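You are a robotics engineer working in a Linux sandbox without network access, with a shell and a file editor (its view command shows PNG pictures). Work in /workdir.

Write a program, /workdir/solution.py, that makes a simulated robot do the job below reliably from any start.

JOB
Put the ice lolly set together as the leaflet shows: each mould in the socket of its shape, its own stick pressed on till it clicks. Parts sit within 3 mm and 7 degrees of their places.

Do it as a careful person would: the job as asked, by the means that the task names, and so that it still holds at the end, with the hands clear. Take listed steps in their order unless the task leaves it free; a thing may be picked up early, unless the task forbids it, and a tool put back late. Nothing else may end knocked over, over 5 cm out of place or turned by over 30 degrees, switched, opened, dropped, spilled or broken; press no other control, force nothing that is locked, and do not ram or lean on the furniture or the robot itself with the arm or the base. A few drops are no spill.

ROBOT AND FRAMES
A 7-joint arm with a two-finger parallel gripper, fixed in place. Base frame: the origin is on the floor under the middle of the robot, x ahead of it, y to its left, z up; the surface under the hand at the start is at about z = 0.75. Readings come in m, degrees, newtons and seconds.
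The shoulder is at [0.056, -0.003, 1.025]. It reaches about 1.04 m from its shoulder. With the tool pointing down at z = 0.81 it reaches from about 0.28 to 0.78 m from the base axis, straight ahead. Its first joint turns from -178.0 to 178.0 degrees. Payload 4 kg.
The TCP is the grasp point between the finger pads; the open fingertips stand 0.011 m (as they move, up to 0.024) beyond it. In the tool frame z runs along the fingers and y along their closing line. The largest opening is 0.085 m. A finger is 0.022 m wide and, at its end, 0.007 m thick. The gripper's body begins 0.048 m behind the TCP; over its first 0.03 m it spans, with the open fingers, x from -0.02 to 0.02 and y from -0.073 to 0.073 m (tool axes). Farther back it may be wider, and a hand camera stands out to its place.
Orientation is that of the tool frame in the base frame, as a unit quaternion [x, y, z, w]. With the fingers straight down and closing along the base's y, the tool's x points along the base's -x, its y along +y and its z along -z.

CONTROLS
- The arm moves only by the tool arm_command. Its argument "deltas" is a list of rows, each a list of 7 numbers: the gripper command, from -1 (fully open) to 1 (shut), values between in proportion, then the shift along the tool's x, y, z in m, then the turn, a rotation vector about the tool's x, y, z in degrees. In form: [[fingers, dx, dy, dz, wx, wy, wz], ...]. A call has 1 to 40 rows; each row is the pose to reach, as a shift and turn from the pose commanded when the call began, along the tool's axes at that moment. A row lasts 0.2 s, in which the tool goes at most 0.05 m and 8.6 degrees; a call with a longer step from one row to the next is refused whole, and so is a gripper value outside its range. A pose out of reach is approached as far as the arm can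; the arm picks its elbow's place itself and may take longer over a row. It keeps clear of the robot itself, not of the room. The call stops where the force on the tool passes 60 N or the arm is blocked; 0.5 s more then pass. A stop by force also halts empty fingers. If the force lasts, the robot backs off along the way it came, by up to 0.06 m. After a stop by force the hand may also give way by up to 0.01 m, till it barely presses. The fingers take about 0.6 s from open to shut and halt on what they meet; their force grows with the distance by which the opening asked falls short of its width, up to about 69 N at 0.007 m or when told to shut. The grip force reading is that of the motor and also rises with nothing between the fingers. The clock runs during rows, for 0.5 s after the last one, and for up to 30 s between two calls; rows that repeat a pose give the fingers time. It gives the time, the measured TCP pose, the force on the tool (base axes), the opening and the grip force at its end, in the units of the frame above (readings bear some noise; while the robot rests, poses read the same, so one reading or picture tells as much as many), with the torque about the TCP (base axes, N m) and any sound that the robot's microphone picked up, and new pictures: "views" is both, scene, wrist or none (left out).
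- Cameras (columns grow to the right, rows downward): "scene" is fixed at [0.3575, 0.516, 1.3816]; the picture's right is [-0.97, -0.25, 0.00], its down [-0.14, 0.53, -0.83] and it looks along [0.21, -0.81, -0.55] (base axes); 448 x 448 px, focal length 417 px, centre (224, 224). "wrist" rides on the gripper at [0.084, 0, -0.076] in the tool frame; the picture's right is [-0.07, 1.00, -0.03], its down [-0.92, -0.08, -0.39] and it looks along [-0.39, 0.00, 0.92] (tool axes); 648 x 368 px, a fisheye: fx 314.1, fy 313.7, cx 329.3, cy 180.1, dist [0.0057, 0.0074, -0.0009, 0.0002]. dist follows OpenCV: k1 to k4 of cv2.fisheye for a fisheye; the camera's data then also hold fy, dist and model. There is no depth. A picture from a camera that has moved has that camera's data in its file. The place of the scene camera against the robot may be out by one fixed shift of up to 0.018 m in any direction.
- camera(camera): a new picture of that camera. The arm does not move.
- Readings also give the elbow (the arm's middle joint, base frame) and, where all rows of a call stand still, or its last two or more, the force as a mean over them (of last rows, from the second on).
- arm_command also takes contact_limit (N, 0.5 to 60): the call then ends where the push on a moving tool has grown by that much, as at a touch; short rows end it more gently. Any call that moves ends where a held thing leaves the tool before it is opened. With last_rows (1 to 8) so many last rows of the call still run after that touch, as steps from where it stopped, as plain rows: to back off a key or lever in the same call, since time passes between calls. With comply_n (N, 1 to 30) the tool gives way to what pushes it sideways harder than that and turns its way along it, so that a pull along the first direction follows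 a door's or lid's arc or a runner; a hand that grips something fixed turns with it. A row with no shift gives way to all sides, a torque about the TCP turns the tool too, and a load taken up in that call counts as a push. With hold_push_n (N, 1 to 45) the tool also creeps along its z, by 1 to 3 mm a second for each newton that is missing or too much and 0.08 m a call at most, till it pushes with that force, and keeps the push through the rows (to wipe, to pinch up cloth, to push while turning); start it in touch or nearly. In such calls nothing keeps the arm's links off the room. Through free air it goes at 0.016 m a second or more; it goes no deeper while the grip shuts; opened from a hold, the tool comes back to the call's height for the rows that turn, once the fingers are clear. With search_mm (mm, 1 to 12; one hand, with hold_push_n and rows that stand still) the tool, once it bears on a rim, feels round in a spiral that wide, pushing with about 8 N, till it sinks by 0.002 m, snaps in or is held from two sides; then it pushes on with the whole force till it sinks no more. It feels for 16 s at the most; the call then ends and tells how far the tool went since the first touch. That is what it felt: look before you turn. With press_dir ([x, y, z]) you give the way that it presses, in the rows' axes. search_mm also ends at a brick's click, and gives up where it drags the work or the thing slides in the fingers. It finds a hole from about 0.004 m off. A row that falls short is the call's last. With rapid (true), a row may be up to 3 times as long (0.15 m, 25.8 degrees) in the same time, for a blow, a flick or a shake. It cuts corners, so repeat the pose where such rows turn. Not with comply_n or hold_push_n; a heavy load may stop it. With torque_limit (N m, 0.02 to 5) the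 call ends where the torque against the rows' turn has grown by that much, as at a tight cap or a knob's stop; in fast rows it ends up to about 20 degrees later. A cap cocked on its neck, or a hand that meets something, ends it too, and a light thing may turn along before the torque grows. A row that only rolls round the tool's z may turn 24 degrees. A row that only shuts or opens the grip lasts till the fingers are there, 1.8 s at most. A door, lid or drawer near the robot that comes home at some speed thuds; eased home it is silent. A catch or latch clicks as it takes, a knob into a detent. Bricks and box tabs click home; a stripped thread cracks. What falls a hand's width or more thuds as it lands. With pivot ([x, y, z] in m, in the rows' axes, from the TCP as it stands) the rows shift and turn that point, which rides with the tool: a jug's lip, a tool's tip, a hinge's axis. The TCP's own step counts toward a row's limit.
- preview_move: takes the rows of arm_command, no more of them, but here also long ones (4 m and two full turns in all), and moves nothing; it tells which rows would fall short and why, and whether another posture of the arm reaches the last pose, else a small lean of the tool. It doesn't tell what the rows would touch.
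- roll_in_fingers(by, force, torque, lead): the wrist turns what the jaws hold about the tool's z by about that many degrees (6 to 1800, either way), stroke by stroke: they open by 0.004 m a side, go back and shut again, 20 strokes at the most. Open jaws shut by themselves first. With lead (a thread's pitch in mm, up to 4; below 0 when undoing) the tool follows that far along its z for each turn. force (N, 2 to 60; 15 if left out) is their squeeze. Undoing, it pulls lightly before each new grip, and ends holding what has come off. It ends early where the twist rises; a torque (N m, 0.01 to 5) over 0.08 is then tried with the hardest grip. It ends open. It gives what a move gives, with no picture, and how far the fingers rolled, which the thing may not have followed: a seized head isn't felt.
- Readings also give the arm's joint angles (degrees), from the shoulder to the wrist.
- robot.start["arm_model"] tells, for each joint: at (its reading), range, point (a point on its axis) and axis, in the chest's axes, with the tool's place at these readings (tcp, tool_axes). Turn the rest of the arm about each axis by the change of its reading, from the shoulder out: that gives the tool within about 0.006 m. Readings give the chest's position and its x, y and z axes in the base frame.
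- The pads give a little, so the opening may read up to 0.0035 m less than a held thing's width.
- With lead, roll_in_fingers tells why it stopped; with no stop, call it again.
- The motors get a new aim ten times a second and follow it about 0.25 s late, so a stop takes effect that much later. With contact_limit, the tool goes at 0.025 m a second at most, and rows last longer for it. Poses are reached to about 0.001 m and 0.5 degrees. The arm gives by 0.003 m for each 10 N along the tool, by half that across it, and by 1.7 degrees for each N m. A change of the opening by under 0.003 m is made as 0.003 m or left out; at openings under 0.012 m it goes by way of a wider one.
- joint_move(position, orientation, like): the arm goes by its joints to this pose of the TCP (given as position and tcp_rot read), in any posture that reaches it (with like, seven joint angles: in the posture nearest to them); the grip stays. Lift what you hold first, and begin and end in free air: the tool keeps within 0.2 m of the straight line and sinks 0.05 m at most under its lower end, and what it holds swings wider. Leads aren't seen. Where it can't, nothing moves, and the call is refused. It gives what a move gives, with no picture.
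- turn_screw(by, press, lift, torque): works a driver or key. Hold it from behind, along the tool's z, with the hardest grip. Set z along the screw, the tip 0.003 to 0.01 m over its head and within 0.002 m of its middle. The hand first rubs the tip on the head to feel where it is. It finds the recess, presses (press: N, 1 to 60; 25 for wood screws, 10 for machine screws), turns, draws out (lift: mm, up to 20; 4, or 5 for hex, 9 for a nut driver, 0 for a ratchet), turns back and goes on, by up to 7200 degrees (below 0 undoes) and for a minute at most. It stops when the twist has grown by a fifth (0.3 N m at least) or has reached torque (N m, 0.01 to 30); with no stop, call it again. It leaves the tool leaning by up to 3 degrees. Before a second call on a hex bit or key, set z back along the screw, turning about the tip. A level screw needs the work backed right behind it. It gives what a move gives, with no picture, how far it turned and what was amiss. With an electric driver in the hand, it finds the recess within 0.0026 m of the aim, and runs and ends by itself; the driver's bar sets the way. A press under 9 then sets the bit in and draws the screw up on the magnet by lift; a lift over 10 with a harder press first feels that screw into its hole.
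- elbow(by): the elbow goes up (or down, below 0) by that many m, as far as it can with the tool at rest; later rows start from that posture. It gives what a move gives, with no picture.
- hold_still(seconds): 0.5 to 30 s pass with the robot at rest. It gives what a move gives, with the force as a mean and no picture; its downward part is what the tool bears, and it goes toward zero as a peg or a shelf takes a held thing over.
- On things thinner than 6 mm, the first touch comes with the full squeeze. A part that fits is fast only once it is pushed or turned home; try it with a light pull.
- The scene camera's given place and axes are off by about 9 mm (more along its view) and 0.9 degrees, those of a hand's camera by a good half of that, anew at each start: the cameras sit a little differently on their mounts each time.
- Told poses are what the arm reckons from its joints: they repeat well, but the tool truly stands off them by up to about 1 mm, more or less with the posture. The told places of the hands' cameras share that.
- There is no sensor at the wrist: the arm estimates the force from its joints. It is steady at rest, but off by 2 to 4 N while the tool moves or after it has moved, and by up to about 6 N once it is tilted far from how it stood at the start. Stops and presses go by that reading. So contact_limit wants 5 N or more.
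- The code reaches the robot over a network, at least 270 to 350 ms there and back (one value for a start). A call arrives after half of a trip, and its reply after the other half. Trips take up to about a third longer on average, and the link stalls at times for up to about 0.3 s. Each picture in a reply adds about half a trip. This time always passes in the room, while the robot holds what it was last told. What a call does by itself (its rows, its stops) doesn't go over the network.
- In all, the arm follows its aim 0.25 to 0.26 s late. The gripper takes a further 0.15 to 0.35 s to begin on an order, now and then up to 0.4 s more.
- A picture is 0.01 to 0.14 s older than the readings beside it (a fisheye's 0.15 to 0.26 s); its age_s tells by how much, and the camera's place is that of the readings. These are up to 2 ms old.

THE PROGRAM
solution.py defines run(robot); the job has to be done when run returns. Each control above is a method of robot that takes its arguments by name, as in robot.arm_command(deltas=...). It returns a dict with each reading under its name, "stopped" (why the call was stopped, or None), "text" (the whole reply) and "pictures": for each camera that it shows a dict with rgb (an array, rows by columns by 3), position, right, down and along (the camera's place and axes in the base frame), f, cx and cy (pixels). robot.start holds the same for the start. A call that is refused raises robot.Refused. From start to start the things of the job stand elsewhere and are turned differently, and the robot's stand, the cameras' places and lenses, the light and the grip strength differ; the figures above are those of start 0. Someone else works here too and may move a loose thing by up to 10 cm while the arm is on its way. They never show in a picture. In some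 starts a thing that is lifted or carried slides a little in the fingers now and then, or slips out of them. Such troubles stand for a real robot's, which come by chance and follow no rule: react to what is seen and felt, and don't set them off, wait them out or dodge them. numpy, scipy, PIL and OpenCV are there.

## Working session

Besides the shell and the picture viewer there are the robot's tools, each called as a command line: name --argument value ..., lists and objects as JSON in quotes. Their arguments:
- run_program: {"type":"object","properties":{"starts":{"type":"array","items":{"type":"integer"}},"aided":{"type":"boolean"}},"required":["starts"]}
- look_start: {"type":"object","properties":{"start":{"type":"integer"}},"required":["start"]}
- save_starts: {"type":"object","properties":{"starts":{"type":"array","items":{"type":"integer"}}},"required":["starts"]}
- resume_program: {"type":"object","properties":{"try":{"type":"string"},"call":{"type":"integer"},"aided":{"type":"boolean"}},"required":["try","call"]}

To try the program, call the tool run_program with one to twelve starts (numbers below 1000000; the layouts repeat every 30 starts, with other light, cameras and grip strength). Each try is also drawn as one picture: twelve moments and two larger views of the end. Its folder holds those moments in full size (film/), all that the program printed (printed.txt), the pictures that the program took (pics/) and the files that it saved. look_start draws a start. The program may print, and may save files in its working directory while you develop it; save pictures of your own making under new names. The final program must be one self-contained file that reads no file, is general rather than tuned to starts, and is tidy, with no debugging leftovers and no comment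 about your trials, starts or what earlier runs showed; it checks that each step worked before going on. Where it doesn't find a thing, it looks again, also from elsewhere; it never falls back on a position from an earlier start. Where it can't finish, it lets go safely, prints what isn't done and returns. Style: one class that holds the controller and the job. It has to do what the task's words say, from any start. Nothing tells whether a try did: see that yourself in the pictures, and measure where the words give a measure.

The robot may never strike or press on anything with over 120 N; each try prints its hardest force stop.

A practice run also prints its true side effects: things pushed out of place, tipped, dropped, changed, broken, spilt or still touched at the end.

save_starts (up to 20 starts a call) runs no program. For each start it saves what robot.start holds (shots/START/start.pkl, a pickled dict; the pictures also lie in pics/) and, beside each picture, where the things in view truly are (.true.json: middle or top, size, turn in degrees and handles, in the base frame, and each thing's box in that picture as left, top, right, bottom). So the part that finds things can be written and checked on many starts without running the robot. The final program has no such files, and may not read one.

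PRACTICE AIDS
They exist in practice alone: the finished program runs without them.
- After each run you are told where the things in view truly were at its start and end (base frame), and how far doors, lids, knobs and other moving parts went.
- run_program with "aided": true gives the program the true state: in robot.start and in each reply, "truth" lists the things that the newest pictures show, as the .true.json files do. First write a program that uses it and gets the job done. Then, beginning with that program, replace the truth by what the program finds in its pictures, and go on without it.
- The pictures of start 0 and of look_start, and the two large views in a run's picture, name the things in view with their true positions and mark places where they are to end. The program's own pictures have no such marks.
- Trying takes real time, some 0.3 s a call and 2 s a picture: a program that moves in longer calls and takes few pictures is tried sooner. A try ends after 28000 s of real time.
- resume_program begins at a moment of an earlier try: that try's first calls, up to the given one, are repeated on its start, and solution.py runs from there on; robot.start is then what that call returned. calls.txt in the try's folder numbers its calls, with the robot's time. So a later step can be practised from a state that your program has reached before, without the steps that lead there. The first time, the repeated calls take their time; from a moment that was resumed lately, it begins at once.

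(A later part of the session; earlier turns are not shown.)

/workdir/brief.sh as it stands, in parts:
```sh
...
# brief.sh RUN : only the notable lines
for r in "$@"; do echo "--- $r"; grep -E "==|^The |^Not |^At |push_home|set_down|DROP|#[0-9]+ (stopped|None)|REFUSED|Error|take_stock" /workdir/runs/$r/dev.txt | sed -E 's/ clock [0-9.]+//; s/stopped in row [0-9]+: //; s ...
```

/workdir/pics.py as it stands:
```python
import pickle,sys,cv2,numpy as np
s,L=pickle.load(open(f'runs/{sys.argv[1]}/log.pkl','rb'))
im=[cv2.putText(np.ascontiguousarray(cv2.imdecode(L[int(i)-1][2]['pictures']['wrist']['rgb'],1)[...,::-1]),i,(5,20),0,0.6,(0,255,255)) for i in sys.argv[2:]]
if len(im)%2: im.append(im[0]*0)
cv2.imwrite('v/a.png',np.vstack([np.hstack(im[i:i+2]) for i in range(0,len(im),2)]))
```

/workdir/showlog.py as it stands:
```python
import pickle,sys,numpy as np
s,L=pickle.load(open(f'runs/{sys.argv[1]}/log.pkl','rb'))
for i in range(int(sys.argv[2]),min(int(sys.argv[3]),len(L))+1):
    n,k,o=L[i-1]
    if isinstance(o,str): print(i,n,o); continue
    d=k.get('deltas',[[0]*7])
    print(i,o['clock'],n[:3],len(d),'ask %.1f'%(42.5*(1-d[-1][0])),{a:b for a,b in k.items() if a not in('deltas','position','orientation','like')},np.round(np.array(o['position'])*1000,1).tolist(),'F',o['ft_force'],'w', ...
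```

run_program --starts '[0,2,3,5,6,9,22,23,25,28]' --aided true

```text
start 0: the program ran to its end; ended at 789 s after 371 calls; force stops 0; side effects: lolly round was dropped, not set down; picture: runs/022_start0/film.png
truly, at the start (base frame, m): lolly stand middle [0.621, -0.172, 0.767], turned 95.0 degrees; round lolly mould middle [0.523, -0.54, 0.811], turned 76.0 degrees; square lolly mould middle [0.428, -0.502, 0.811], turned -128.0 degrees; flat lolly mould middle [0.583, -0.413, 0.811], turned -175.0 degrees; hexagon lolly mould middle [0.613, -0.505, 0.811], turned 23.0 degrees; triangle lolly mould middle [0.497, -0.447, 0.811], turned 167.0 degrees; round lolly stick middle [0.72, 0.112, 0.821], turned 88.0 degrees; square lolly stick middle [0.538, 0.032, 0.82], turned 94.0 degrees; flat lolly stick middle [0.64, 0.009, 0.821], turned 128.0 degrees; hexagon lolly stick middle [0.715, 0.02, 0.82], turned 152.0 degrees; triangle lolly stick middle [0.624, 0.105, 0.821], turned 68.0 degrees; washing-up liquid middle [0.304, -0.308, 0.846], turned -86.0 degrees; mould board middle [0.54, -0.51, 0.765], turned 117.0 degrees
truly, at the end (base frame, m): lolly stand middle [0.621, -0.172, 0.767], turned 95.0 degrees; round lolly mould middle [0.653, -0.203, 0.796], turned 78.0 degrees; square lolly mould middle [0.599, -0.236, 0.796], turned -85.0 degrees; flat lolly mould middle [0.594, -0.175, 0.796], turned -85.0 degrees; hexagon lolly mould middle [0.588, -0.113, 0.796], turned 95.0 degrees; triangle lolly mould middle [0.65, -0.135, 0.796], turned -145.0 degrees; round lolly stick middle [0.72, 0.112, 0.821], turned 88.0 degrees; square lolly stick middle [0.538, 0.032, 0.82], turned 94.0 degrees; flat lolly stick middle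 [0.64, 0.009, 0.821], turned 128.0 degrees; hexagon lolly stick middle [0.715, 0.02, 0.82], turned 152.0 degrees; triangle lolly stick middle [0.624, 0.105, 0.821], turned 68.0 degrees; washing-up liquid middle [0.304, -0.308, 0.846], turned -86.0 degrees; mould board middle [0.54, -0.51, 0.765], turned 117.0 degrees
truly, parts that move: kitchen scale tare button slides from 0 (shut) to 2 (open) mm: -0 at the start, -0 to -0 on the way, -0 at the end
At the hexagon mould: it is not between the fingers.
At the flat mould: it is not between the fingers.
At the square mould: it is not between the fingers.
At the round mould: it is not between the fingers.
Not in place: the hexagon stick, the flat stick, the square stick, the triangle stick, the round stick.

start 2: the program ran to its end; ended at 499 s after 216 calls; force stops 0; side effects: none; picture: runs/022_start2/film.png
truly, at the start (base frame, m): lolly stand middle [0.559, -0.303, 0.763], turned -3.0 degrees; round lolly mould middle [0.549, -0.607, 0.813], turned -137.0 degrees; square lolly mould middle [0.363, -0.52, 0.813], turned 20.0 degrees; flat lolly mould middle [0.559, -0.5, 0.813], turned -17.0 degrees; hexagon lolly mould middle [0.442, -0.601, 0.813], turned -14.0 degrees; triangle lolly mould middle [0.457, -0.495, 0.813], turned 143.0 degrees; round lolly stick middle [0.679, -0.062, 0.824], turned 11.0 degrees; square lolly stick middle [0.712, 0.059, 0.824], turned -92.0 degrees; flat lolly stick middle [0.592, -0.044, 0.824], turned 114.0 degrees; hexagon lolly stick middle [0.506, 0.004, 0.824], turned 89.0 degrees; triangle lolly stick middle [0.601, 0.065, 0.824], turned 54.0 degrees; stick board middle [0.626, 0.035, 0.784], turned 74.0 degrees; washing-up liquid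 middle [0.313, -0.271, 0.841], turned 57.0 degrees
truly, at the end (base frame, m): lolly stand middle [0.559, -0.301, 0.764], turned -2.0 degrees; round lolly mould middle [0.549, -0.607, 0.813], turned -137.0 degrees; square lolly mould middle [0.363, -0.52, 0.813], turned 20.0 degrees; flat lolly mould middle [0.559, -0.5, 0.813], turned -17.0 degrees; hexagon lolly mould middle [0.606, -0.404, 0.761], turned -89.0 degrees; triangle lolly mould middle [0.457, -0.495, 0.813], turned 143.0 degrees; round lolly stick middle [0.679, -0.062, 0.824], turned 11.0 degrees; square lolly stick middle [0.712, 0.059, 0.824], turned -92.0 degrees; flat lolly stick middle [0.592, -0.044, 0.824], turned 114.0 degrees; hexagon lolly stick middle [0.506, 0.004, 0.824], turned 89.0 degrees; triangle lolly stick middle [0.601, 0.065, 0.824], turned 54.0 degrees
truly, parts that move: kitchen scale tare button slides from 0 (shut) to 2 (open) mm: -0 at the start, -0 to -0 on the way, -0 at the end
At the hexagon mould: it is not between the fingers.
At the hexagon mould: the fingers met something.
At the hexagon mould: the fingers met something.
At the hexagon mould: the fingers met something.
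At the hexagon mould: the fingers met something.
Not in place: the hexagon mould, the flat mould, the square mould, the triangle mould, the round mould, the hexagon stick, the flat stick, the square stick, the triangle stick, the round stick.

start 3: the program ran to its end; ended at 1259 s after 564 calls; force stops 0; side effects: none; picture: runs/022_start3/film.png
truly, at the start (base frame, m): lolly stand middle [0.519, 0.002, 0.762], turned 115.0 degrees; round lolly mould middle [0.623, -0.238, 0.806], turned 128.0 degrees; square lolly mould middle [0.704, -0.296, 0.806], turned -52.0 degrees; flat lolly mould middle [0.538, -0.346, 0.806], turned 174.0 degrees; hexagon lolly mould middle [0.53, -0.251, 0.806], turned -120.0 degrees; triangle lolly mould middle [0.627, -0.333, 0.806], turned -26.0 degrees; round lolly stick middle [0.47, 0.216, 0.811], turned 64.0 degrees; square lolly stick middle [0.455, 0.333, 0.816], turned -27.0 degrees; flat lolly stick middle [0.556, 0.33, 0.816], turned -60.0 degrees; hexagon lolly stick middle [0.621, 0.274, 0.811], turned 1.0 degrees; triangle lolly stick middle [0.559, 0.234, 0.816], turned -120.0 degrees; stick board middle [0.534, 0.258, 0.78], turned -100.0 degrees; kitchen scale middle [0.379, 0.573, 0.755], turned -124.0 degrees; kitchen scale tare button middle [0.277, 0.575, 0.765], slid to -0.0 (shut 0.0, open 0.002); spray bottle middle [0.629, 0.599, 0.881], turned 109.0 degrees; clear hopper middle [0.372, -0.05, 0.793], turned -147.0 degrees
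truly, at the end (base frame, m): lolly stand middle [0.519, 0.001, 0.762], turned 115.0 degrees; round lolly mould middle [0.623, -0.238, 0.806], turned 128.0 degrees; square lolly mould middle [0.704, -0.296, 0.806], turned -52.0 degrees; flat lolly mould middle [0.372, -0.148, 0.757], turned 60.0 degrees; hexagon lolly mould middle [0.469, 0.044, 0.791], turned -125.0 degrees; triangle lolly mould middle [0.627, -0.333, 0.806], turned -26.0 degrees; round lolly stick middle [0.47, 0.216, 0.811], turned 64.0 degrees; square lolly stick middle [0.455, 0.333, 0.816], turned -27.0 degrees; flat lolly stick middle [0.556, 0.33, 0.816], turned -60.0 degrees; hexagon lolly stick middle [0.621, 0.274, 0.811], turned 1.0 degrees; triangle lolly stick middle [0.559, 0.234, 0.816], turned -120.0 degrees; mould board middle [0.6, -0.263, 0.761], turned -76.0 degrees
truly, parts that move: kitchen scale tare button slides from 0 (shut) to 2 (open) mm: -0 at the start, -0 to -0 on the way, -0 at the end
At the hexagon mould: it is not between the fingers.
At the flat mould: it is not between the fingers.
At the flat mould: it is not between the fingers.
At the flat mould: it has not been got by its top.
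At the flat mould: it is not between the fingers.
At the flat mould: it has not been got by its top.
Not in place: the flat mould, the square mould, the triangle mould, the round mould, the hexagon stick, the flat stick, the square stick, the triangle stick, the round stick.

start 5: the program ran to its end; ended at 914 s after 430 calls; force stops 0; side effects: none; picture: runs/022_start5/film.png
truly, at the start (base frame, m): lolly stand middle [0.608, -0.04, 0.76], turned 88.0 degrees; round lolly mould middle [0.623, -0.328, 0.804], turned -61.0 degrees; square lolly mould middle [0.681, -0.41, 0.804], turned 114.0 degrees; flat lolly mould middle [0.529, -0.386, 0.804], turned 141.0 degrees; hexagon lolly mould middle [0.529, -0.309, 0.804], turned -110.0 degrees; triangle lolly mould middle [0.595, -0.419, 0.804], turned -46.0 degrees; round lolly stick middle [0.637, 0.254, 0.813], turned 56.0 degrees; square lolly stick middle [0.508, 0.329, 0.814], turned -111.0 degrees; flat lolly stick middle [0.614, 0.345, 0.813], turned -15.0 degrees; hexagon lolly stick middle [0.684, 0.332, 0.814], turned -71.0 degrees; triangle lolly stick middle [0.544, 0.229, 0.813], turned 37.0 degrees; kitchen roll middle [0.309, -0.287, 0.859], turned 161.0 degrees
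truly, at the end (base frame, m): lolly stand middle [0.608, -0.04, 0.76], turned 88.0 degrees; round lolly mould middle [0.636, -0.075, 0.789], turned 36.0 degrees; square lolly mould middle [0.579, -0.101, 0.789], turned -92.0 degrees; flat lolly mould middle [0.581, -0.04, 0.789], turned 88.0 degrees; hexagon lolly mould middle [0.582, 0.022, 0.789], turned 87.0 degrees; triangle lolly mould middle [0.641, -0.007, 0.789], turned -32.0 degrees; round lolly stick middle [0.637, 0.254, 0.813], turned 56.0 degrees; square lolly stick middle [0.508, 0.329, 0.814], turned -111.0 degrees; flat lolly stick middle [0.614, 0.345, 0.813], turned -15.0 degrees; hexagon lolly stick middle [0.684, 0.332, 0.814], turned -71.0 degrees; triangle lolly stick middle [0.544, 0.229, 0.813], turned 37.0 degrees; kitchen roll middle [0.309, -0.287, 0.859], turned 161.0 degrees
truly, parts that move: kitchen scale tare button slides from 0 (shut) to 2 (open) mm: -0 at the start, -0 to -0 on the way, -0 at the end
At the hexagon mould: it is not between the fingers.
At the flat mould: it is not between the fingers.
At the square mould: it is not between the fingers.
At the round mould: it is not between the fingers.
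Not in place: the hexagon stick, the flat stick, the square stick, the triangle stick, the round stick.

start 6: the program ran to its end; ended at 1158 s after 530 calls; force stops 0; side effects: lolly round on the floor; picture: runs/022_start6/film.png
truly, at the start (base frame, m): lolly stand middle [0.587, -0.143, 0.756], turned 71.0 degrees; round lolly mould middle [0.663, 0.131, 0.799], turned -156.0 degrees; square lolly mould middle [0.687, 0.036, 0.799], turned 5.0 degrees; flat lolly mould middle [0.53, 0.104, 0.799], turned 133.0 degrees; hexagon lolly mould middle [0.584, 0.181, 0.799], turned -93.0 degrees; triangle lolly mould middle [0.606, 0.057, 0.799], turned -67.0 degrees; round lolly stick middle [0.455, -0.561, 0.809], turned -105.0 degrees; square lolly stick middle [0.466, -0.468, 0.809], turned -130.0 degrees; flat lolly stick middle [0.553, -0.482, 0.809], turned -65.0 degrees; hexagon lolly stick middle [0.628, -0.522, 0.809], turned -90.0 degrees; triangle lolly stick middle [0.547, -0.576, 0.809], turned -125.0 degrees; spray bottle middle [0.371, -0.129, 0.875], turned 63.0 degrees; mould board middle [0.629, 0.127, 0.755], turned -117.0 degrees; kitchen roll middle [0.304, -0.299, 0.855], turned 67.0 degrees
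truly, at the end (base frame, m): lolly stand middle [0.587, -0.143, 0.756], turned 71.0 degrees; square lolly mould middle [0.543, -0.19, 0.784], turned -111.0 degrees; flat lolly mould middle [0.562, -0.133, 0.784], turned -110.0 degrees; hexagon lolly mould middle [0.581, -0.078, 0.784], turned 73.0 degrees; triangle lolly mould middle [0.628, -0.12, 0.784], turned -49.0 degrees; round lolly stick middle [0.455, -0.561, 0.809], turned -105.0 degrees; square lolly stick middle [0.466, -0.468, 0.809], turned -130.0 degrees; flat lolly stick middle [0.553, -0.482, 0.809], turned -65.0 degrees; hexagon lolly stick middle [0.628, -0.522, 0.809], turned -90.0 degrees; triangle lolly stick middle [0.547, -0.576, 0.809], turned -125.0 degrees; kitchen roll middle [0.304, -0.299, 0.855], turned 67.0 degrees; porridge oats box middle [0.401, -0.815, 0.847], turned -77.0 degrees
truly, parts that move: kitchen scale tare button slides from 0 (shut) to 2 (open) mm: -0 at the start, -0 to -0 on the way, -0 at the end
At the hexagon mould: it is not between the fingers.
At the flat mould: it is not between the fingers.
At the triangle mould: it is not between the fingers.
At the round mould: it is not between the fingers.
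At the round mould: it is not in sight.
At the round mould: it is not in sight.
At the round mould: it is not in sight.
At the round mould: it is not in sight.
Not in place: the round mould, the hexagon stick, the flat stick, the square stick, the triangle stick, the round stick.

start 9: the program ran to its end; ended at 1670 s after 754 calls; force stops 0; side effects: none; picture: runs/022_start9/film.png
truly, at the start (base frame, m): lolly stand middle [0.639, 0.099, 0.76], turned 10.0 degrees; round lolly mould middle [0.646, -0.252, 0.806], turned 71.0 degrees; square lolly mould middle [0.545, -0.222, 0.806], turned -28.0 degrees; flat lolly mould middle [0.701, -0.14, 0.806], turned 11.0 degrees; hexagon lolly mould middle [0.735, -0.208, 0.806], turned -29.0 degrees; triangle lolly mould middle [0.609, -0.159, 0.806], turned 172.0 degrees; round lolly stick middle [0.634, 0.427, 0.816], turned 82.0 degrees; square lolly stick middle [0.636, 0.327, 0.816], turned 57.0 degrees; flat lolly stick middle [0.555, 0.312, 0.811], turned -130.0 degrees; hexagon lolly stick middle [0.456, 0.36, 0.816], turned 97.0 degrees; triangle lolly stick middle [0.55, 0.428, 0.816], turned 62.0 degrees; spray bottle middle [0.39, -0.03, 0.878], turned 22.0 degrees; stick board middle [0.562, 0.406, 0.779], turned 82.0 degrees
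truly, at the end (base frame, m): lolly stand middle [0.639, 0.099, 0.76], turned 11.0 degrees; round lolly mould middle [0.609, 0.063, 0.79], turned 113.0 degrees; square lolly mould middle [0.572, 0.115, 0.79], turned 11.0 degrees; flat lolly mould middle [0.633, 0.127, 0.79], turned -170.0 degrees; hexagon lolly mould middle [0.696, 0.138, 0.79], turned 71.0 degrees; triangle lolly mould middle [0.68, 0.075, 0.79], turned 13.0 degrees; round lolly stick middle [0.634, 0.427, 0.816], turned 82.0 degrees; square lolly stick middle [0.636, 0.327, 0.816], turned 57.0 degrees; flat lolly stick middle [0.555, 0.312, 0.811], turned -130.0 degrees; hexagon lolly stick middle [0.456, 0.36, 0.816], turned 97.0 degrees; triangle lolly stick middle [0.55, 0.428, 0.816], turned 62.0 degrees; washing-up liquid middle [0.451, -0.541, 0.838], turned 172.0 degrees
truly, parts that move: kitchen scale tare button slides from 0 (shut) to 2 (open) mm: -0 at the start, -0 to -0 on the way, -0 at the end
At the hexagon mould: it is not between the fingers.
At the hexagon mould: it is not between the fingers.
At the flat mould: it is not between the fingers.
At the triangle mould: it is not between the fingers.
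At the triangle mould: it has not been got by its top.
At the round mould: it is not between the fingers.
Not in place: the hexagon stick, the flat stick, the square stick, the triangle stick, the round stick.

start 22: the program ran to its end; ended at 689 s after 322 calls; force stops 0; side effects: none; picture: runs/022_start22/film.png
truly, at the start (base frame, m): lolly stand middle [0.599, -0.1, 0.76], turned 171.0 degrees; round lolly mould middle [0.609, 0.212, 0.809], turned -157.0 degrees; square lolly mould middle [0.687, 0.131, 0.809], turned 23.0 degrees; flat lolly mould middle [0.492, 0.11, 0.809], turned -23.0 degrees; hexagon lolly mould middle [0.503, 0.216, 0.809], turned -66.0 degrees; triangle lolly mould middle [0.594, 0.106, 0.809], turned -37.0 degrees; round lolly stick middle [0.551, -0.428, 0.82], turned -110.0 degrees; square lolly stick middle [0.572, -0.323, 0.82], turned -135.0 degrees; flat lolly stick middle [0.67, -0.347, 0.82], turned -70.0 degrees; hexagon lolly stick middle [0.742, -0.41, 0.82], turned -37.0 degrees; triangle lolly stick middle [0.654, -0.454, 0.82], turned -130.0 degrees; mould board middle [0.578, 0.189, 0.758], turned -87.0 degrees; kitchen roll middle [0.334, -0.248, 0.857], turned -95.0 degrees
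truly, at the end (base frame, m): lolly stand middle [0.599, -0.1, 0.76], turned 171.0 degrees; round lolly mould middle [0.609, 0.212, 0.809], turned -157.0 degrees; square lolly mould middle [0.805, -0.053, 0.757], turned 3.0 degrees; flat lolly mould middle [0.594, -0.131, 0.792], turned -9.0 degrees; hexagon lolly mould middle [0.527, -0.12, 0.792], turned 50.0 degrees; triangle lolly mould middle [0.632, 0.093, 0.784], turned -124.0 degrees; round lolly stick middle [0.551, -0.428, 0.82], turned -110.0 degrees; square lolly stick middle [0.572, -0.323, 0.82], turned -135.0 degrees; flat lolly stick middle [0.67, -0.347, 0.82], turned -70.0 degrees; hexagon lolly stick middle [0.742, -0.41, 0.82], turned -37.0 degrees; triangle lolly stick middle [0.654, -0.454, 0.82], turned -130.0 degrees; kitchen roll middle [0.334, -0.248, 0.857], turned -95.0 degrees
truly, parts that move: kitchen scale tare button slides from 0 (shut) to 2 (open) mm: -0 at the start, -0 to -0 on the way, -0 at the end
At the hexagon mould: it is not between the fingers.
At the square mould: it is not between the fingers.
At the square mould: the hand can't get at it.
At the square mould: the hand can't get at it.
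At the square mould: the hand can't get at it.
At the square mould: the hand can't get at it.
Not in place: the square mould, the triangle mould, the round mould, the hexagon stick, the flat stick, the square stick, the triangle stick, the round stick.

start 23: the program ran to its end; ended at 920 s after 414 calls; force stops 0; side effects: none; picture: runs/022_start23/film.png
truly, at the start (base frame, m): lolly stand middle [0.487, -0.158, 0.76], turned 85.0 degrees; round lolly mould middle [0.503, -0.532, 0.807], turned 176.0 degrees; square lolly mould middle [0.458, -0.436, 0.807], turned -175.0 degrees; flat lolly mould middle [0.638, -0.476, 0.807], turned -36.0 degrees; hexagon lolly mould middle [0.596, -0.568, 0.807], turned -170.0 degrees; triangle lolly mould middle [0.548, -0.442, 0.807], turned 124.0 degrees; round lolly stick middle [0.666, 0.137, 0.817], turned 79.0 degrees; square lolly stick middle [0.648, 0.061, 0.812], turned -17.0 degrees; flat lolly stick middle [0.566, 0.033, 0.817], turned 171.0 degrees; hexagon lolly stick middle [0.482, 0.082, 0.817], turned 94.0 degrees; triangle lolly stick middle [0.566, 0.147, 0.817], turned 59.0 degrees; washing-up liquid middle [0.259, -0.338, 0.839], turned 173.0 degrees
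truly, at the end (base frame, m): lolly stand middle [0.487, -0.158, 0.76], turned 85.0 degrees; round lolly mould middle [0.514, -0.196, 0.791], turned -42.0 degrees; square lolly mould middle [0.453, -0.22, 0.791], turned -95.0 degrees; flat lolly mould middle [0.459, -0.156, 0.791], turned -95.0 degrees; hexagon lolly mould middle [0.463, -0.093, 0.791], turned -95.0 degrees; triangle lolly mould middle [0.523, -0.124, 0.791], turned -35.0 degrees; round lolly stick middle [0.666, 0.137, 0.817], turned 79.0 degrees; square lolly stick middle [0.648, 0.061, 0.812], turned -17.0 degrees; flat lolly stick middle [0.566, 0.033, 0.817], turned 171.0 degrees; hexagon lolly stick middle [0.482, 0.082, 0.817], turned 94.0 degrees; triangle lolly stick middle [0.566, 0.147, 0.817], turned 59.0 degrees; washing-up liquid middle [0.259, -0.338, 0.839], turned 173.0 degrees
truly, parts that move: kitchen scale tare button slides from 0 (shut) to 2 (open) mm: -0 at the start, -0 to -0 on the way, -0 at the end
At the hexagon mould: it is not between the fingers.
At the square mould: it is not between the fingers.
At the triangle mould: it is not between the fingers.
At the round mould: it is not between the fingers.
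Not in place: the hexagon stick, the flat stick, the square stick, the triangle stick, the round stick.

start 25: the program ran to its end; ended at 1976 s after 915 calls; force stops 0; side effects: none; picture: runs/022_start25/film.png
truly, at the start (base frame, m): lolly stand middle [0.612, -0.208, 0.765], turned 165.0 degrees; round lolly mould middle [0.643, 0.13, 0.814], turned 6.0 degrees; square lolly mould middle [0.69, 0.029, 0.814], turned 104.0 degrees; flat lolly mould middle [0.501, 0.073, 0.814], turned 144.0 degrees; hexagon lolly mould middle [0.545, 0.169, 0.814], turned 153.0 degrees; triangle lolly mould middle [0.595, 0.036, 0.814], turned -56.0 degrees; round lolly stick middle [0.428, -0.469, 0.825], turned -119.0 degrees; square lolly stick middle [0.466, -0.37, 0.825], turned -144.0 degrees; flat lolly stick middle [0.558, -0.41, 0.825], turned -79.0 degrees; hexagon lolly stick middle [0.63, -0.474, 0.825], turned -104.0 degrees; triangle lolly stick middle [0.525, -0.511, 0.825], turned -139.0 degrees; kitchen roll middle [0.247, -0.309, 0.863], turned 55.0 degrees; stick board middle [0.508, -0.478, 0.786], turned -119.0 degrees; spray bottle middle [0.224, -0.685, 0.882], turned 90.0 degrees
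truly, at the end (base frame, m): lolly stand middle [0.612, -0.208, 0.765], turned 165.0 degrees; round lolly mould middle [0.642, 0.13, 0.814], turned 5.0 degrees; square lolly mould middle [0.669, -0.254, 0.797], turned 75.0 degrees; flat lolly mould middle [0.605, -0.237, 0.797], turned 165.0 degrees; hexagon lolly mould middle [0.54, -0.22, 0.797], turned 163.0 degrees; triangle lolly mould middle [0.461, -0.058, 0.762], turned 60.0 degrees; round lolly stick middle [0.428, -0.469, 0.825], turned -119.0 degrees; square lolly stick middle [0.466, -0.37, 0.825], turned -144.0 degrees; flat lolly stick middle [0.558, -0.41, 0.825], turned -79.0 degrees; hexagon lolly stick middle [0.63, -0.474, 0.825], turned -104.0 degrees; triangle lolly stick middle [0.525, -0.511, 0.825], turned -139.0 degrees; lolly leaflet middle [0.864, -0.25, 0.88], turned -97.0 degrees
truly, parts that move: kitchen scale tare button slides from 0 (shut) to 2 (open) mm: -0 at the start, -0 to -0 on the way, -0 at the end
At the hexagon mould: it is not between the fingers.
At the hexagon mould: it is not between the fingers.
At the flat mould: it is not between the fingers.
At the flat mould: the fingers met something.
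At the square mould: it is not between the fingers.
At the triangle mould: it is not between the fingers.
At the triangle mould: it has not been got by its top.
At the triangle mould: it has not been got by its top.
At the triangle mould: it has not been got by its top.
At the triangle mould: it has not been got by its top.
Not in place: the triangle mould, the round mould, the hexagon stick, the flat stick, the square stick, the triangle stick, the round stick.

start 28: the program ran to its end; ended at 506 s after 252 calls; force stops 0; side effects: lolly hexagon was dropped, not set down; picture: runs/022_start28/film.png
truly, at the start (base frame, m): lolly stand middle [0.697, -0.191, 0.763], turned -167.0 degrees; round lolly mould middle [0.652, -0.514, 0.81], turned -136.0 degrees; square lolly mould middle [0.481, -0.424, 0.81], turned 116.0 degrees; flat lolly mould middle [0.667, -0.414, 0.81], turned -20.0 degrees; hexagon lolly mould middle [0.552, -0.505, 0.81], turned -46.0 degrees; triangle lolly mould middle [0.571, -0.405, 0.81], turned 140.0 degrees; round lolly stick middle [0.706, 0.192, 0.82], turned 98.0 degrees; square lolly stick middle [0.735, 0.095, 0.82], turned 73.0 degrees; flat lolly stick middle [0.641, 0.072, 0.82], turned 138.0 degrees; hexagon lolly stick middle [0.549, 0.079, 0.82], turned 113.0 degrees; triangle lolly stick middle [0.607, 0.168, 0.82], turned 78.0 degrees; spray bottle middle [0.376, -0.182, 0.881], turned 97.0 degrees
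truly, at the end (base frame, m): lolly stand middle [0.697, -0.191, 0.763], turned -167.0 degrees; round lolly mould middle [0.652, -0.514, 0.81], turned -136.0 degrees; square lolly mould middle [0.481, -0.424, 0.81], turned 116.0 degrees; flat lolly mould middle [0.806, -0.368, 0.757], turned 166.0 degrees; hexagon lolly mould middle [0.641, -0.234, 0.793], turned -47.0 degrees; triangle lolly mould middle [0.571, -0.405, 0.81], turned 140.0 degrees; round lolly stick middle [0.706, 0.192, 0.82], turned 98.0 degrees; square lolly stick middle [0.735, 0.095, 0.82], turned 73.0 degrees; flat lolly stick middle [0.641, 0.072, 0.82], turned 138.0 degrees; hexagon lolly stick middle [0.549, 0.079, 0.82], turned 113.0 degrees; triangle lolly stick middle [0.607, 0.168, 0.82], turned 78.0 degrees; porridge oats box middle [0.545, -0.732, 0.859], turned -114.0 degrees
truly, parts that move: kitchen scale tare button slides from 0 (shut) to 2 (open) mm: -0 at the start, -0 to -0 on the way, -0 at the end
At the hexagon mould: it is not between the fingers.
At the flat mould: it is not between the fingers.
At the flat mould: the hand can't get at it.
At the flat mould: the hand can't get at it.
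At the flat mould: the hand can't get at it.
At the flat mould: the hand can't get at it.
Not in place: the flat mould, the square mould, the triangle mould, the round mould, the hexagon stick, the flat stick, the square stick, the triangle stick, the round stick.
```

```bash
cd /workdir
sed -n '/^At the hex/,$p' runs/022_start2/dev.txt | grep -E "choose_grip|stopped|measure #|==" | cut -c1-150 | head -14; python3 pics.py 022_start2 $(grep -E "measure #" runs/022_start2/dev.txt | sed -E 's/.*#([0-9]+) .*/\1/' | sed -n '4p;6p;8p;10p')
```

```text
== mould hexagon call 88 clock 202.3 at [ 650.7 -400.3  763.4] tilt 87
   choose_grip tilt 110 cost 16.0 q [-42.  54.   0.  79.  25.  29.  68.] t1.6
   measure #90 mould [0.93] d [ 0.4 -0.2 -1.6] [-0.4 -0.3  0. ] err [ 0.2 -1.  -1.5] tilt 87.1/87
   measure #92 mould [0.77, 0.77] d [ 0.1 -0.2 -0.3] [ 0.5  0.4 -0.2] err [ 0.3 -1.1 -1.5] tilt 87.5/87
   #94 stopped in row 4: touch None [0.8, 0.2, 1.0] 0.0528
== mould hexagon call 127 clock 288.4 at [ 650.9 -400.9  761. ] tilt 90
   choose_grip tilt 90 cost 18.0 q [-35.  65.   0.  47.   3.  66.  39.] t1.2
   measure #130 mould [0.95] d [-0.6  0.4  1.2] [-0.4 -3.6  0.1] err [-0.6 -0.9 -1.6] tilt 86.3/87
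   measure #132 mould [0.85] d [ 0.  -0.   1.1] [ 1.4 -0.5  0.1] err [-0.5 -0.9 -1.1] tilt 85.7/87
   #134 stopped in row 7: touch None [-0.1, -0.4, 4.1] 0.0524
== mould hexagon call 166 clock 376.9 at [ 650.9 -400.5  761.8] tilt 88
   choose_grip tilt 100 cost 14.0 q [-39.  64.   0.  51.  11.  58.  50.] t1.0
   measure #168 mould [0.96] d [-0.7 -0.1  0.9] [-1.1 -2.6 -0.3] err [-0.6 -0.9 -1.8] tilt 85.5/87
   measure #170 mould [0.85, 0.85] d [0.2 0.  0.6] [-0.6 -0.1 -0.1] err [-0.5 -0.8 -1.2] tilt 85.5/87
```

View /workdir/v/a.png

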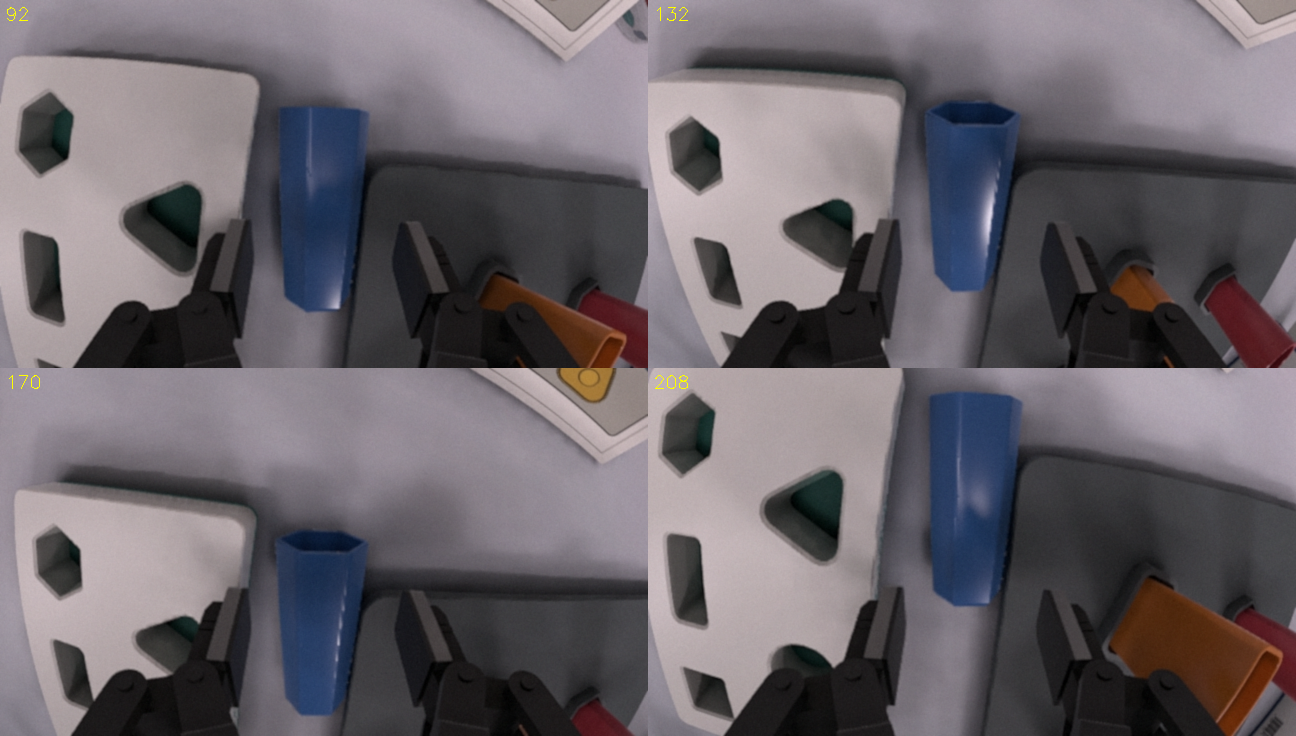

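```bash
cd /workdir && grep -h "==\|!! choose" runs/022_start22/dev.txt | tail -4; grep -h "==\|!! choose" runs/022_start28/dev.txt | head -6; ls runs/022_start22/film | tail -4; python3 - <<'E'
import cv2,numpy as np
ims=[cv2.imread(f'runs/022_start{s}/film.png') for s in (22,28)]
print(ims[0].shape)
h=ims[0].shape[0]
cv2.imwrite('v/a.png',np.vstack([cv2.resize(i[int(h*0.5):],None,fx=0.7,fy=0.7,interpolation=cv2.INTER_AREA) for i in ims]))
E
```

```text
== mould square call 284 clock 605.6 at [804.6  -6.7 754.2] tilt 89
  !! choose_grip #284 the hand can't get at it
== mould square call 316 clock 669.0 at [802.7  -7.5 761.2] tilt 83
  !! choose_grip #316 the hand can't get at it
== mould hexagon call 42 clock 83.1 at [ 551.4 -504.   853.8] tilt 0
== mould hexagon call 84 clock 168.9 at [ 639.9 -234.   835.5] tilt 2
== mould flat call 105 clock 215.5 at [ 666.5 -413.2  854.1] tilt 1
== mould flat call 147 clock 291.3 at [ 796.4 -409.   758.3] tilt 89
  !! choose_grip #147 the hand can't get at it
== mould flat call 180 clock 356.2 at [ 796.2 -409.4  757.6] tilt 88
08_361s.png
09_446s.png
10_578s.png
11_689s.png
(1000, 1280, 3)
```

View /workdir/v/a.png

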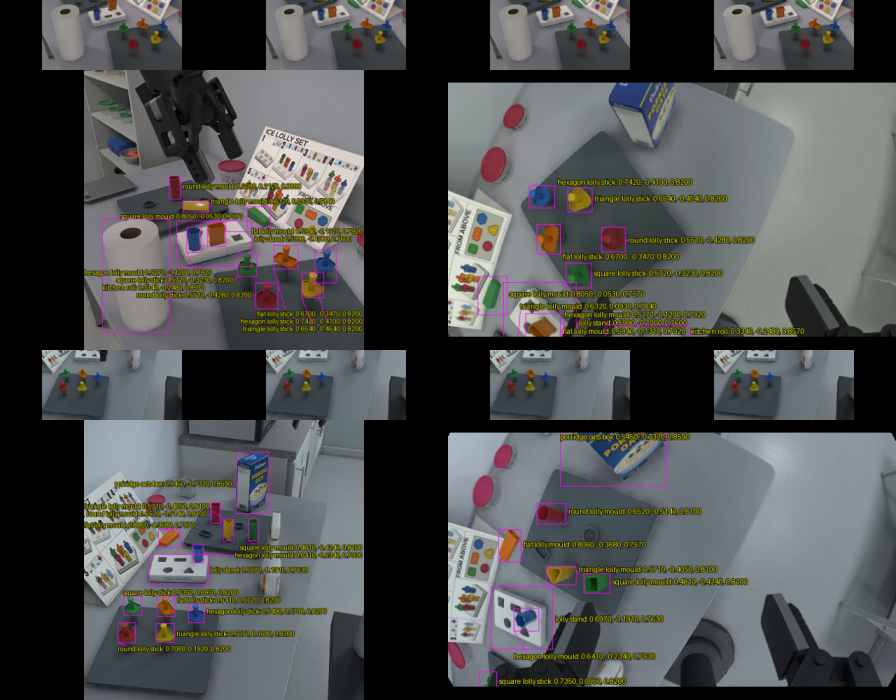

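```bash
cd /workdir
f(){ grep -E "^==|choose_grip|set_down|pick w|^At|left the tool" | sed -E 's/ t[0-9.]+$//; s/ clock [0-9.]+//; s/ +/ /g; s/\. / /g' | awk '/choose_grip|^==|^At/{printf "\n"} {printf "%s",$0} END{print ""}' | sed -E 's/(F [0-9.]+) q \[[^]]*\]/\1/' | cut -c1-200; }
sed -n '/^At the flat/,$p' runs/022_start3/dev.txt | f | head -16; sed -n '/^At the triangle/,$p' runs/022_start25/dev.txt | f | head -14;  sed -n '/^At the hex/,/== mould round/p' runs/022_start9/dev.txt | f | head -30
```

```text
At the flat mould: it is not between the fingers.
== mould flat call 223 at [ 533.6 -269.7 785.7] tilt 87
 choose_grip tilt 100 cost 10.0 q [-35 54 0 69 9 68 -52.] pick w 43.2/43.2 F 51.6 set_down #245 spots 7 q [ -2 54 11 62 -19 67 -74.]
 choose_grip tilt 40 cost 6.8 q [ 20 72 0 50 44 81 -127.] pick w 42.9/43.2 F 51.9 #254 stopped in row 5: the held thing left the tool thud [0.2, 0.2, -0.8] 0.0333
At the flat mould: it is not between the fingers.
== mould flat call 288 at [653.1 77.6 751.7] tilt 95
 choose_grip tilt 80 cost 6.7 q [ 8 52 0 82 21 37 -88.] pick w 38.1/37.8 F 52.8 set_down #311 spots 2 q [ -32 23 -4 126 18 30 -106.]
 choose_grip tilt 110 cost 10.0 q [-48 38 0 125 44 32 -31.] pick w 43.2/43.2 F 52.3 set_down #332 spots 2 q [-57 35 -16 111 -9 51 -40.]
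 choose_grip tilt 100 cost 10.0 q [-38 35 0 124 21 31 -33.] pick w 43.2/43.2 F 51.0 set_down #353 spots 2 q [-50 31 -19 116 5 46 -31.]
 choose_grip tilt 100 cost 10.0 q [-35 36 0 121 9 35 -17.] pick w 43.2/43.2 F 51.7 set_down #374 spots 2 q [-49 30 -18 116 4 46 -31.]
At the flat mould: it has not been got by its top.
== mould flat call 407 at [ 321 -142.9 754.2] tilt 92
 choose_grip tilt 100 cost 10.0 q [-34 38 0 114 0 37 -25.] pick w 37.5/37.8 F 52.8 set_down #429 spots 5 q [-11 56 5 57 -14 70 -71.]
 choose_grip tilt 50 cost 8.2 q [ 17 66 0 56 37 73 -123.] pick w 43.2/43.2 F 52.2 #437 stopped in row 5: the held thing left the tool None [1.1, 0.3, -0.3] 0.036
At the flat mould: it is not between the fingers.

At the triangle mould: it is not between the fingers.
== mould triangle call 460 at [734.8 -94 764 ] tilt 89
 choose_grip tilt 100 cost 14.0 q [ -7 57 0 67 2 46 -15.] pick w 38.1/38.2 F 39.6 set_down #482 spots 11 q [ -2 49 8 73 -3 46 -12.]
 choose_grip tilt 110 cost 16.0 q [ -5 51 0 84 14 24 -27.] pick w 38.1/38.2 F 44.8 set_down #503 spots 11 q [ 0 43 9 88 -2 28 -15.]
 choose_grip tilt 90 cost 12.0 q [-22 57 0 75 38 55 27.] pick w 28.8/28.5 F 57.8 set_down #525 spots 11 q [ 17 37 14 113 26 50 -57.]
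 choose_grip tilt 80 cost 18.0 q [-24 36 0 117 2 34 -4.] pick w 33.2/32.9 F 50.7 set_down #547 spots 11 q [-14 34 24 106 -28 46 -65.]
At the triangle mould: it has not been got by its top.
== mould triangle call 581 at [ 422.3 -242.9 761.6] tilt 85
 choose_grip tilt 100 cost 16.0 q [-22 40 0 111 29 32 56.] pick w 38.1/38.2 F 44.8 set_down #604 spots 4 q [-15 35 -1 104 -11 51 -39.]
 choose_grip tilt 90 cost 15.5 q [-10 38 0 112 4 32 -47.] pick w 36.0/35.9 F 51.4 set_down #626 spots 4 q [-14 32 -8 108 7 44 2.]
 choose_grip tilt 90 cost 15.5 q [ -8 39 0 111 0 33 8.] pick w 36.0/35.9 F 50.7 set_down #647 spots 4 q [-13 32 -7 108 6 43 2.]
 choose_grip tilt 90 cost 15.5 q [ -9 36 0 116 1 30 8.] pick w 38.1/38.2 F 39.8 set_down #668 spots 4 q [-14 30 -7 112 6 42 3.]
At the triangle mould: it has not been got by its top.

At the hexagon mould: it is not between the fingers.
== mould hexagon call 89 at [834.9 -98.7 759 ] tilt 111
 choose_grip tilt 120 cost 8.0 q [-13 68 0 37 7 68 47.] pick w 28.4/27.9 F 55.3 set_down #111 spots 11 q [-16 64 -4 36 -5 74 45.]
 choose_grip tilt 100 cost 18.0 q [ 2 66 0 49 33 61 22.] pick w 31.6/31.6 F 55.0 #119 stopped in row 6: the held thing left the tool None [-3.1, 1.4, -1.8] 0.0224
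At the hexagon mould: it is not between the fingers.
== mould hexagon call 153 at [ 844.4 -109 757.9] tilt 108
 choose_grip tilt 120 cost 18.0 q [-11 62 0 51 2 54 40.] pick w 30.8/31.6 F 42.2 set_down #176 spots 12 q [ 69 45 22 96 17 56 -123.]
 choose_grip tilt 50 cost 12.2 q [ 1 52 0 93 37 60 146.] pick w 36.4/36.6 F 41.7
== mould flat call 238 at [ 699.9 -140.5 848.7] tilt 1
 choose_grip tilt 5 cost 0.1 q [-14 53 0 59 3 63 26.] pick w 25.2/25.7 F 41.7
At the flat mould: it is not between the fingers.
== mould flat call 281 at [663.9 -46.8 778.3] tilt 71
 choose_grip tilt 50 cost 4.2 q [-14 58 0 66 23 63 123.] pick w 45.2/45.5 F 42.3
== mould square call 343 at [ 544.3 -222.1 849.2] tilt 0
 choose_grip tilt 0 cost 0.0 q [-25 41 0 85 0 54 -2.] pick w 31.2/31.7 F 41.8
== mould triangle call 369 at [ 608.7 -158.3 848.9] tilt 1
 choose_grip tilt 0 cost 0.0 q [-16 46 0 75 1 60 8.] pick w 30.8/31.2 F 41.9
At the triangle mould: it is not between the fingers.
== mould triangle call 412 at [475.3 -25.8 757.1] tilt 87
 choose_grip tilt 100 cost 18.0 q [-15 45 0 98 14 47 -28.] pick w 33.2/33.9 F 42.0 set_down #434 spots 10 q [ 15 36 -2 101 -15 47 -66.]
 choose_grip tilt 90 cost 15.5 q [ 29 41 0 106 6 33 -84.] pick w 36.0/36.0 F 42.4 set_down #455 spots 10 q [ 29 34 2 104 -7 43 -82.]
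 choose_grip tilt 80 cost 16.0 q [ 36 41 0 106 13 34 73.] pick w 36.0/36.0 F 42.1 set_down #477 spots 10 q [ 15 39 -34 103 36 50 53.]
 choose_grip tilt 80 cost 16.7 q [ 33 41 0 106 12 34 -103.] pick w 34.0/33.9 F 42.3 set_down #499 spots 10 q [ 38 34 7 105 4 42 -95.]
At the triangle mould: it has not been got by its top.
== mould triangle call 532 at [435.9 237.3 757.2] tilt 86
 choose_grip tilt 50 cost 14.2 q [ 55 50 0 101 43 53 -150.] pick w 36.0/36.0 F 41.9
== mould round call 594 at [ 644.8 -252.3 849 ] tilt 0
```

```bash
cd /workdir && sed -n '/set_down #245/,/^At/p' runs/022_start3/dev.txt | cut -c1-150; python3 showlog.py 022_start3 249 254 | cut -c1-140;  python3 showlog.py 022_start3 434 437 | cut -c1-140; (timeout 570 python3 replay.py 022_start25 482 503 604 626 > /dev/null &  timeout 570 python3 replay.py 022_start3 245 311 332 >/dev/null; wait); python3 pics.py 022_start3 249 313
```

```text
   set_down #245 spots 7 q [ -2.  54.  11.  62. -19.  67. -74.]
   choose_grip tilt 40 cost 6.8 q [  20.   72.    0.   50.   44.   81. -127.] t0.5
   measure #247 mould [1.0] d [-0.4 -1.7 -1.8] [ 0.7 -0.4  0.1] err [-0.3 -1.7 -2.2] tilt 86.1/87
   measure #249 mould [1.0] d [-0.   0.4  0.2] [-0.  0.  0.] err [-0.3 -1.3 -1.9] tilt 86.1/87
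   pick w 42.9/43.2 F 51.9 q [  32.   74.   32.   52.   13.   73. -113.]
   #254 stopped in row 5: the held thing left the tool thud [0.2, 0.2, -0.8] 0.0333
  !! place #254 it is not between the fingers
At the flat mould: it is not between the fingers.
249 565.2 arm 1 ask 58.2 {'views': 'wrist'} [682.8, 31.1, 800.3] F [0.3, -0.9, -0.7] w 0.0588 0.1  
250 566.8 arm 3 ask 58.2 {} [682.7, 25.7, 794.6] F [-0.5, 0.3, 0.4] w 0.0588 0.0  
251 569.7 arm 10 ask 58.2 {'contact_limit': 8} [682.8, 0.6, 771.0] F [0.9, 0.1, -1.1] w 0.0588 0.0  
252 571.9 arm 4 ask 36.2 {} [682.8, 0.7, 771.2] F [0.9, -0.1, -0.9] w 0.0429 51.9  
253 574.0 arm 6 ask 36.2 {} [682.5, 1.1, 829.0] F [-0.2, -0.6, 0.0] w 0.0429 51.6  
254 575.9 arm 20 ask 36.2 {} [682.4, 1.0, 967.0] F [0.2, 0.2, -0.8] w 0.0333 0.1 stopped in row 5: the held thing left the tool; th thud
434 967.5 arm 3 ask 58.2 {} [682.8, 18.8, 801.1] F [0.5, 0.2, -1.0] w 0.0588 0.1  
435 970.3 arm 10 ask 58.2 {'contact_limit': 8} [683.3, -1.3, 772.8] F [-0.2, -0.3, -0.1] w 0.0588 0.0  
436 973.1 arm 4 ask 36.2 {} [683.3, -1.1, 773.2] F [-0.2, 0.0, 0.1] w 0.0432 52.2  
437 974.7 arm 6 ask 36.2 {} [682.9, -1.4, 823.2] F [1.1, 0.3, -0.3] w 0.036 0.1 stopped in row 5: the held thing left the tool; th 
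```

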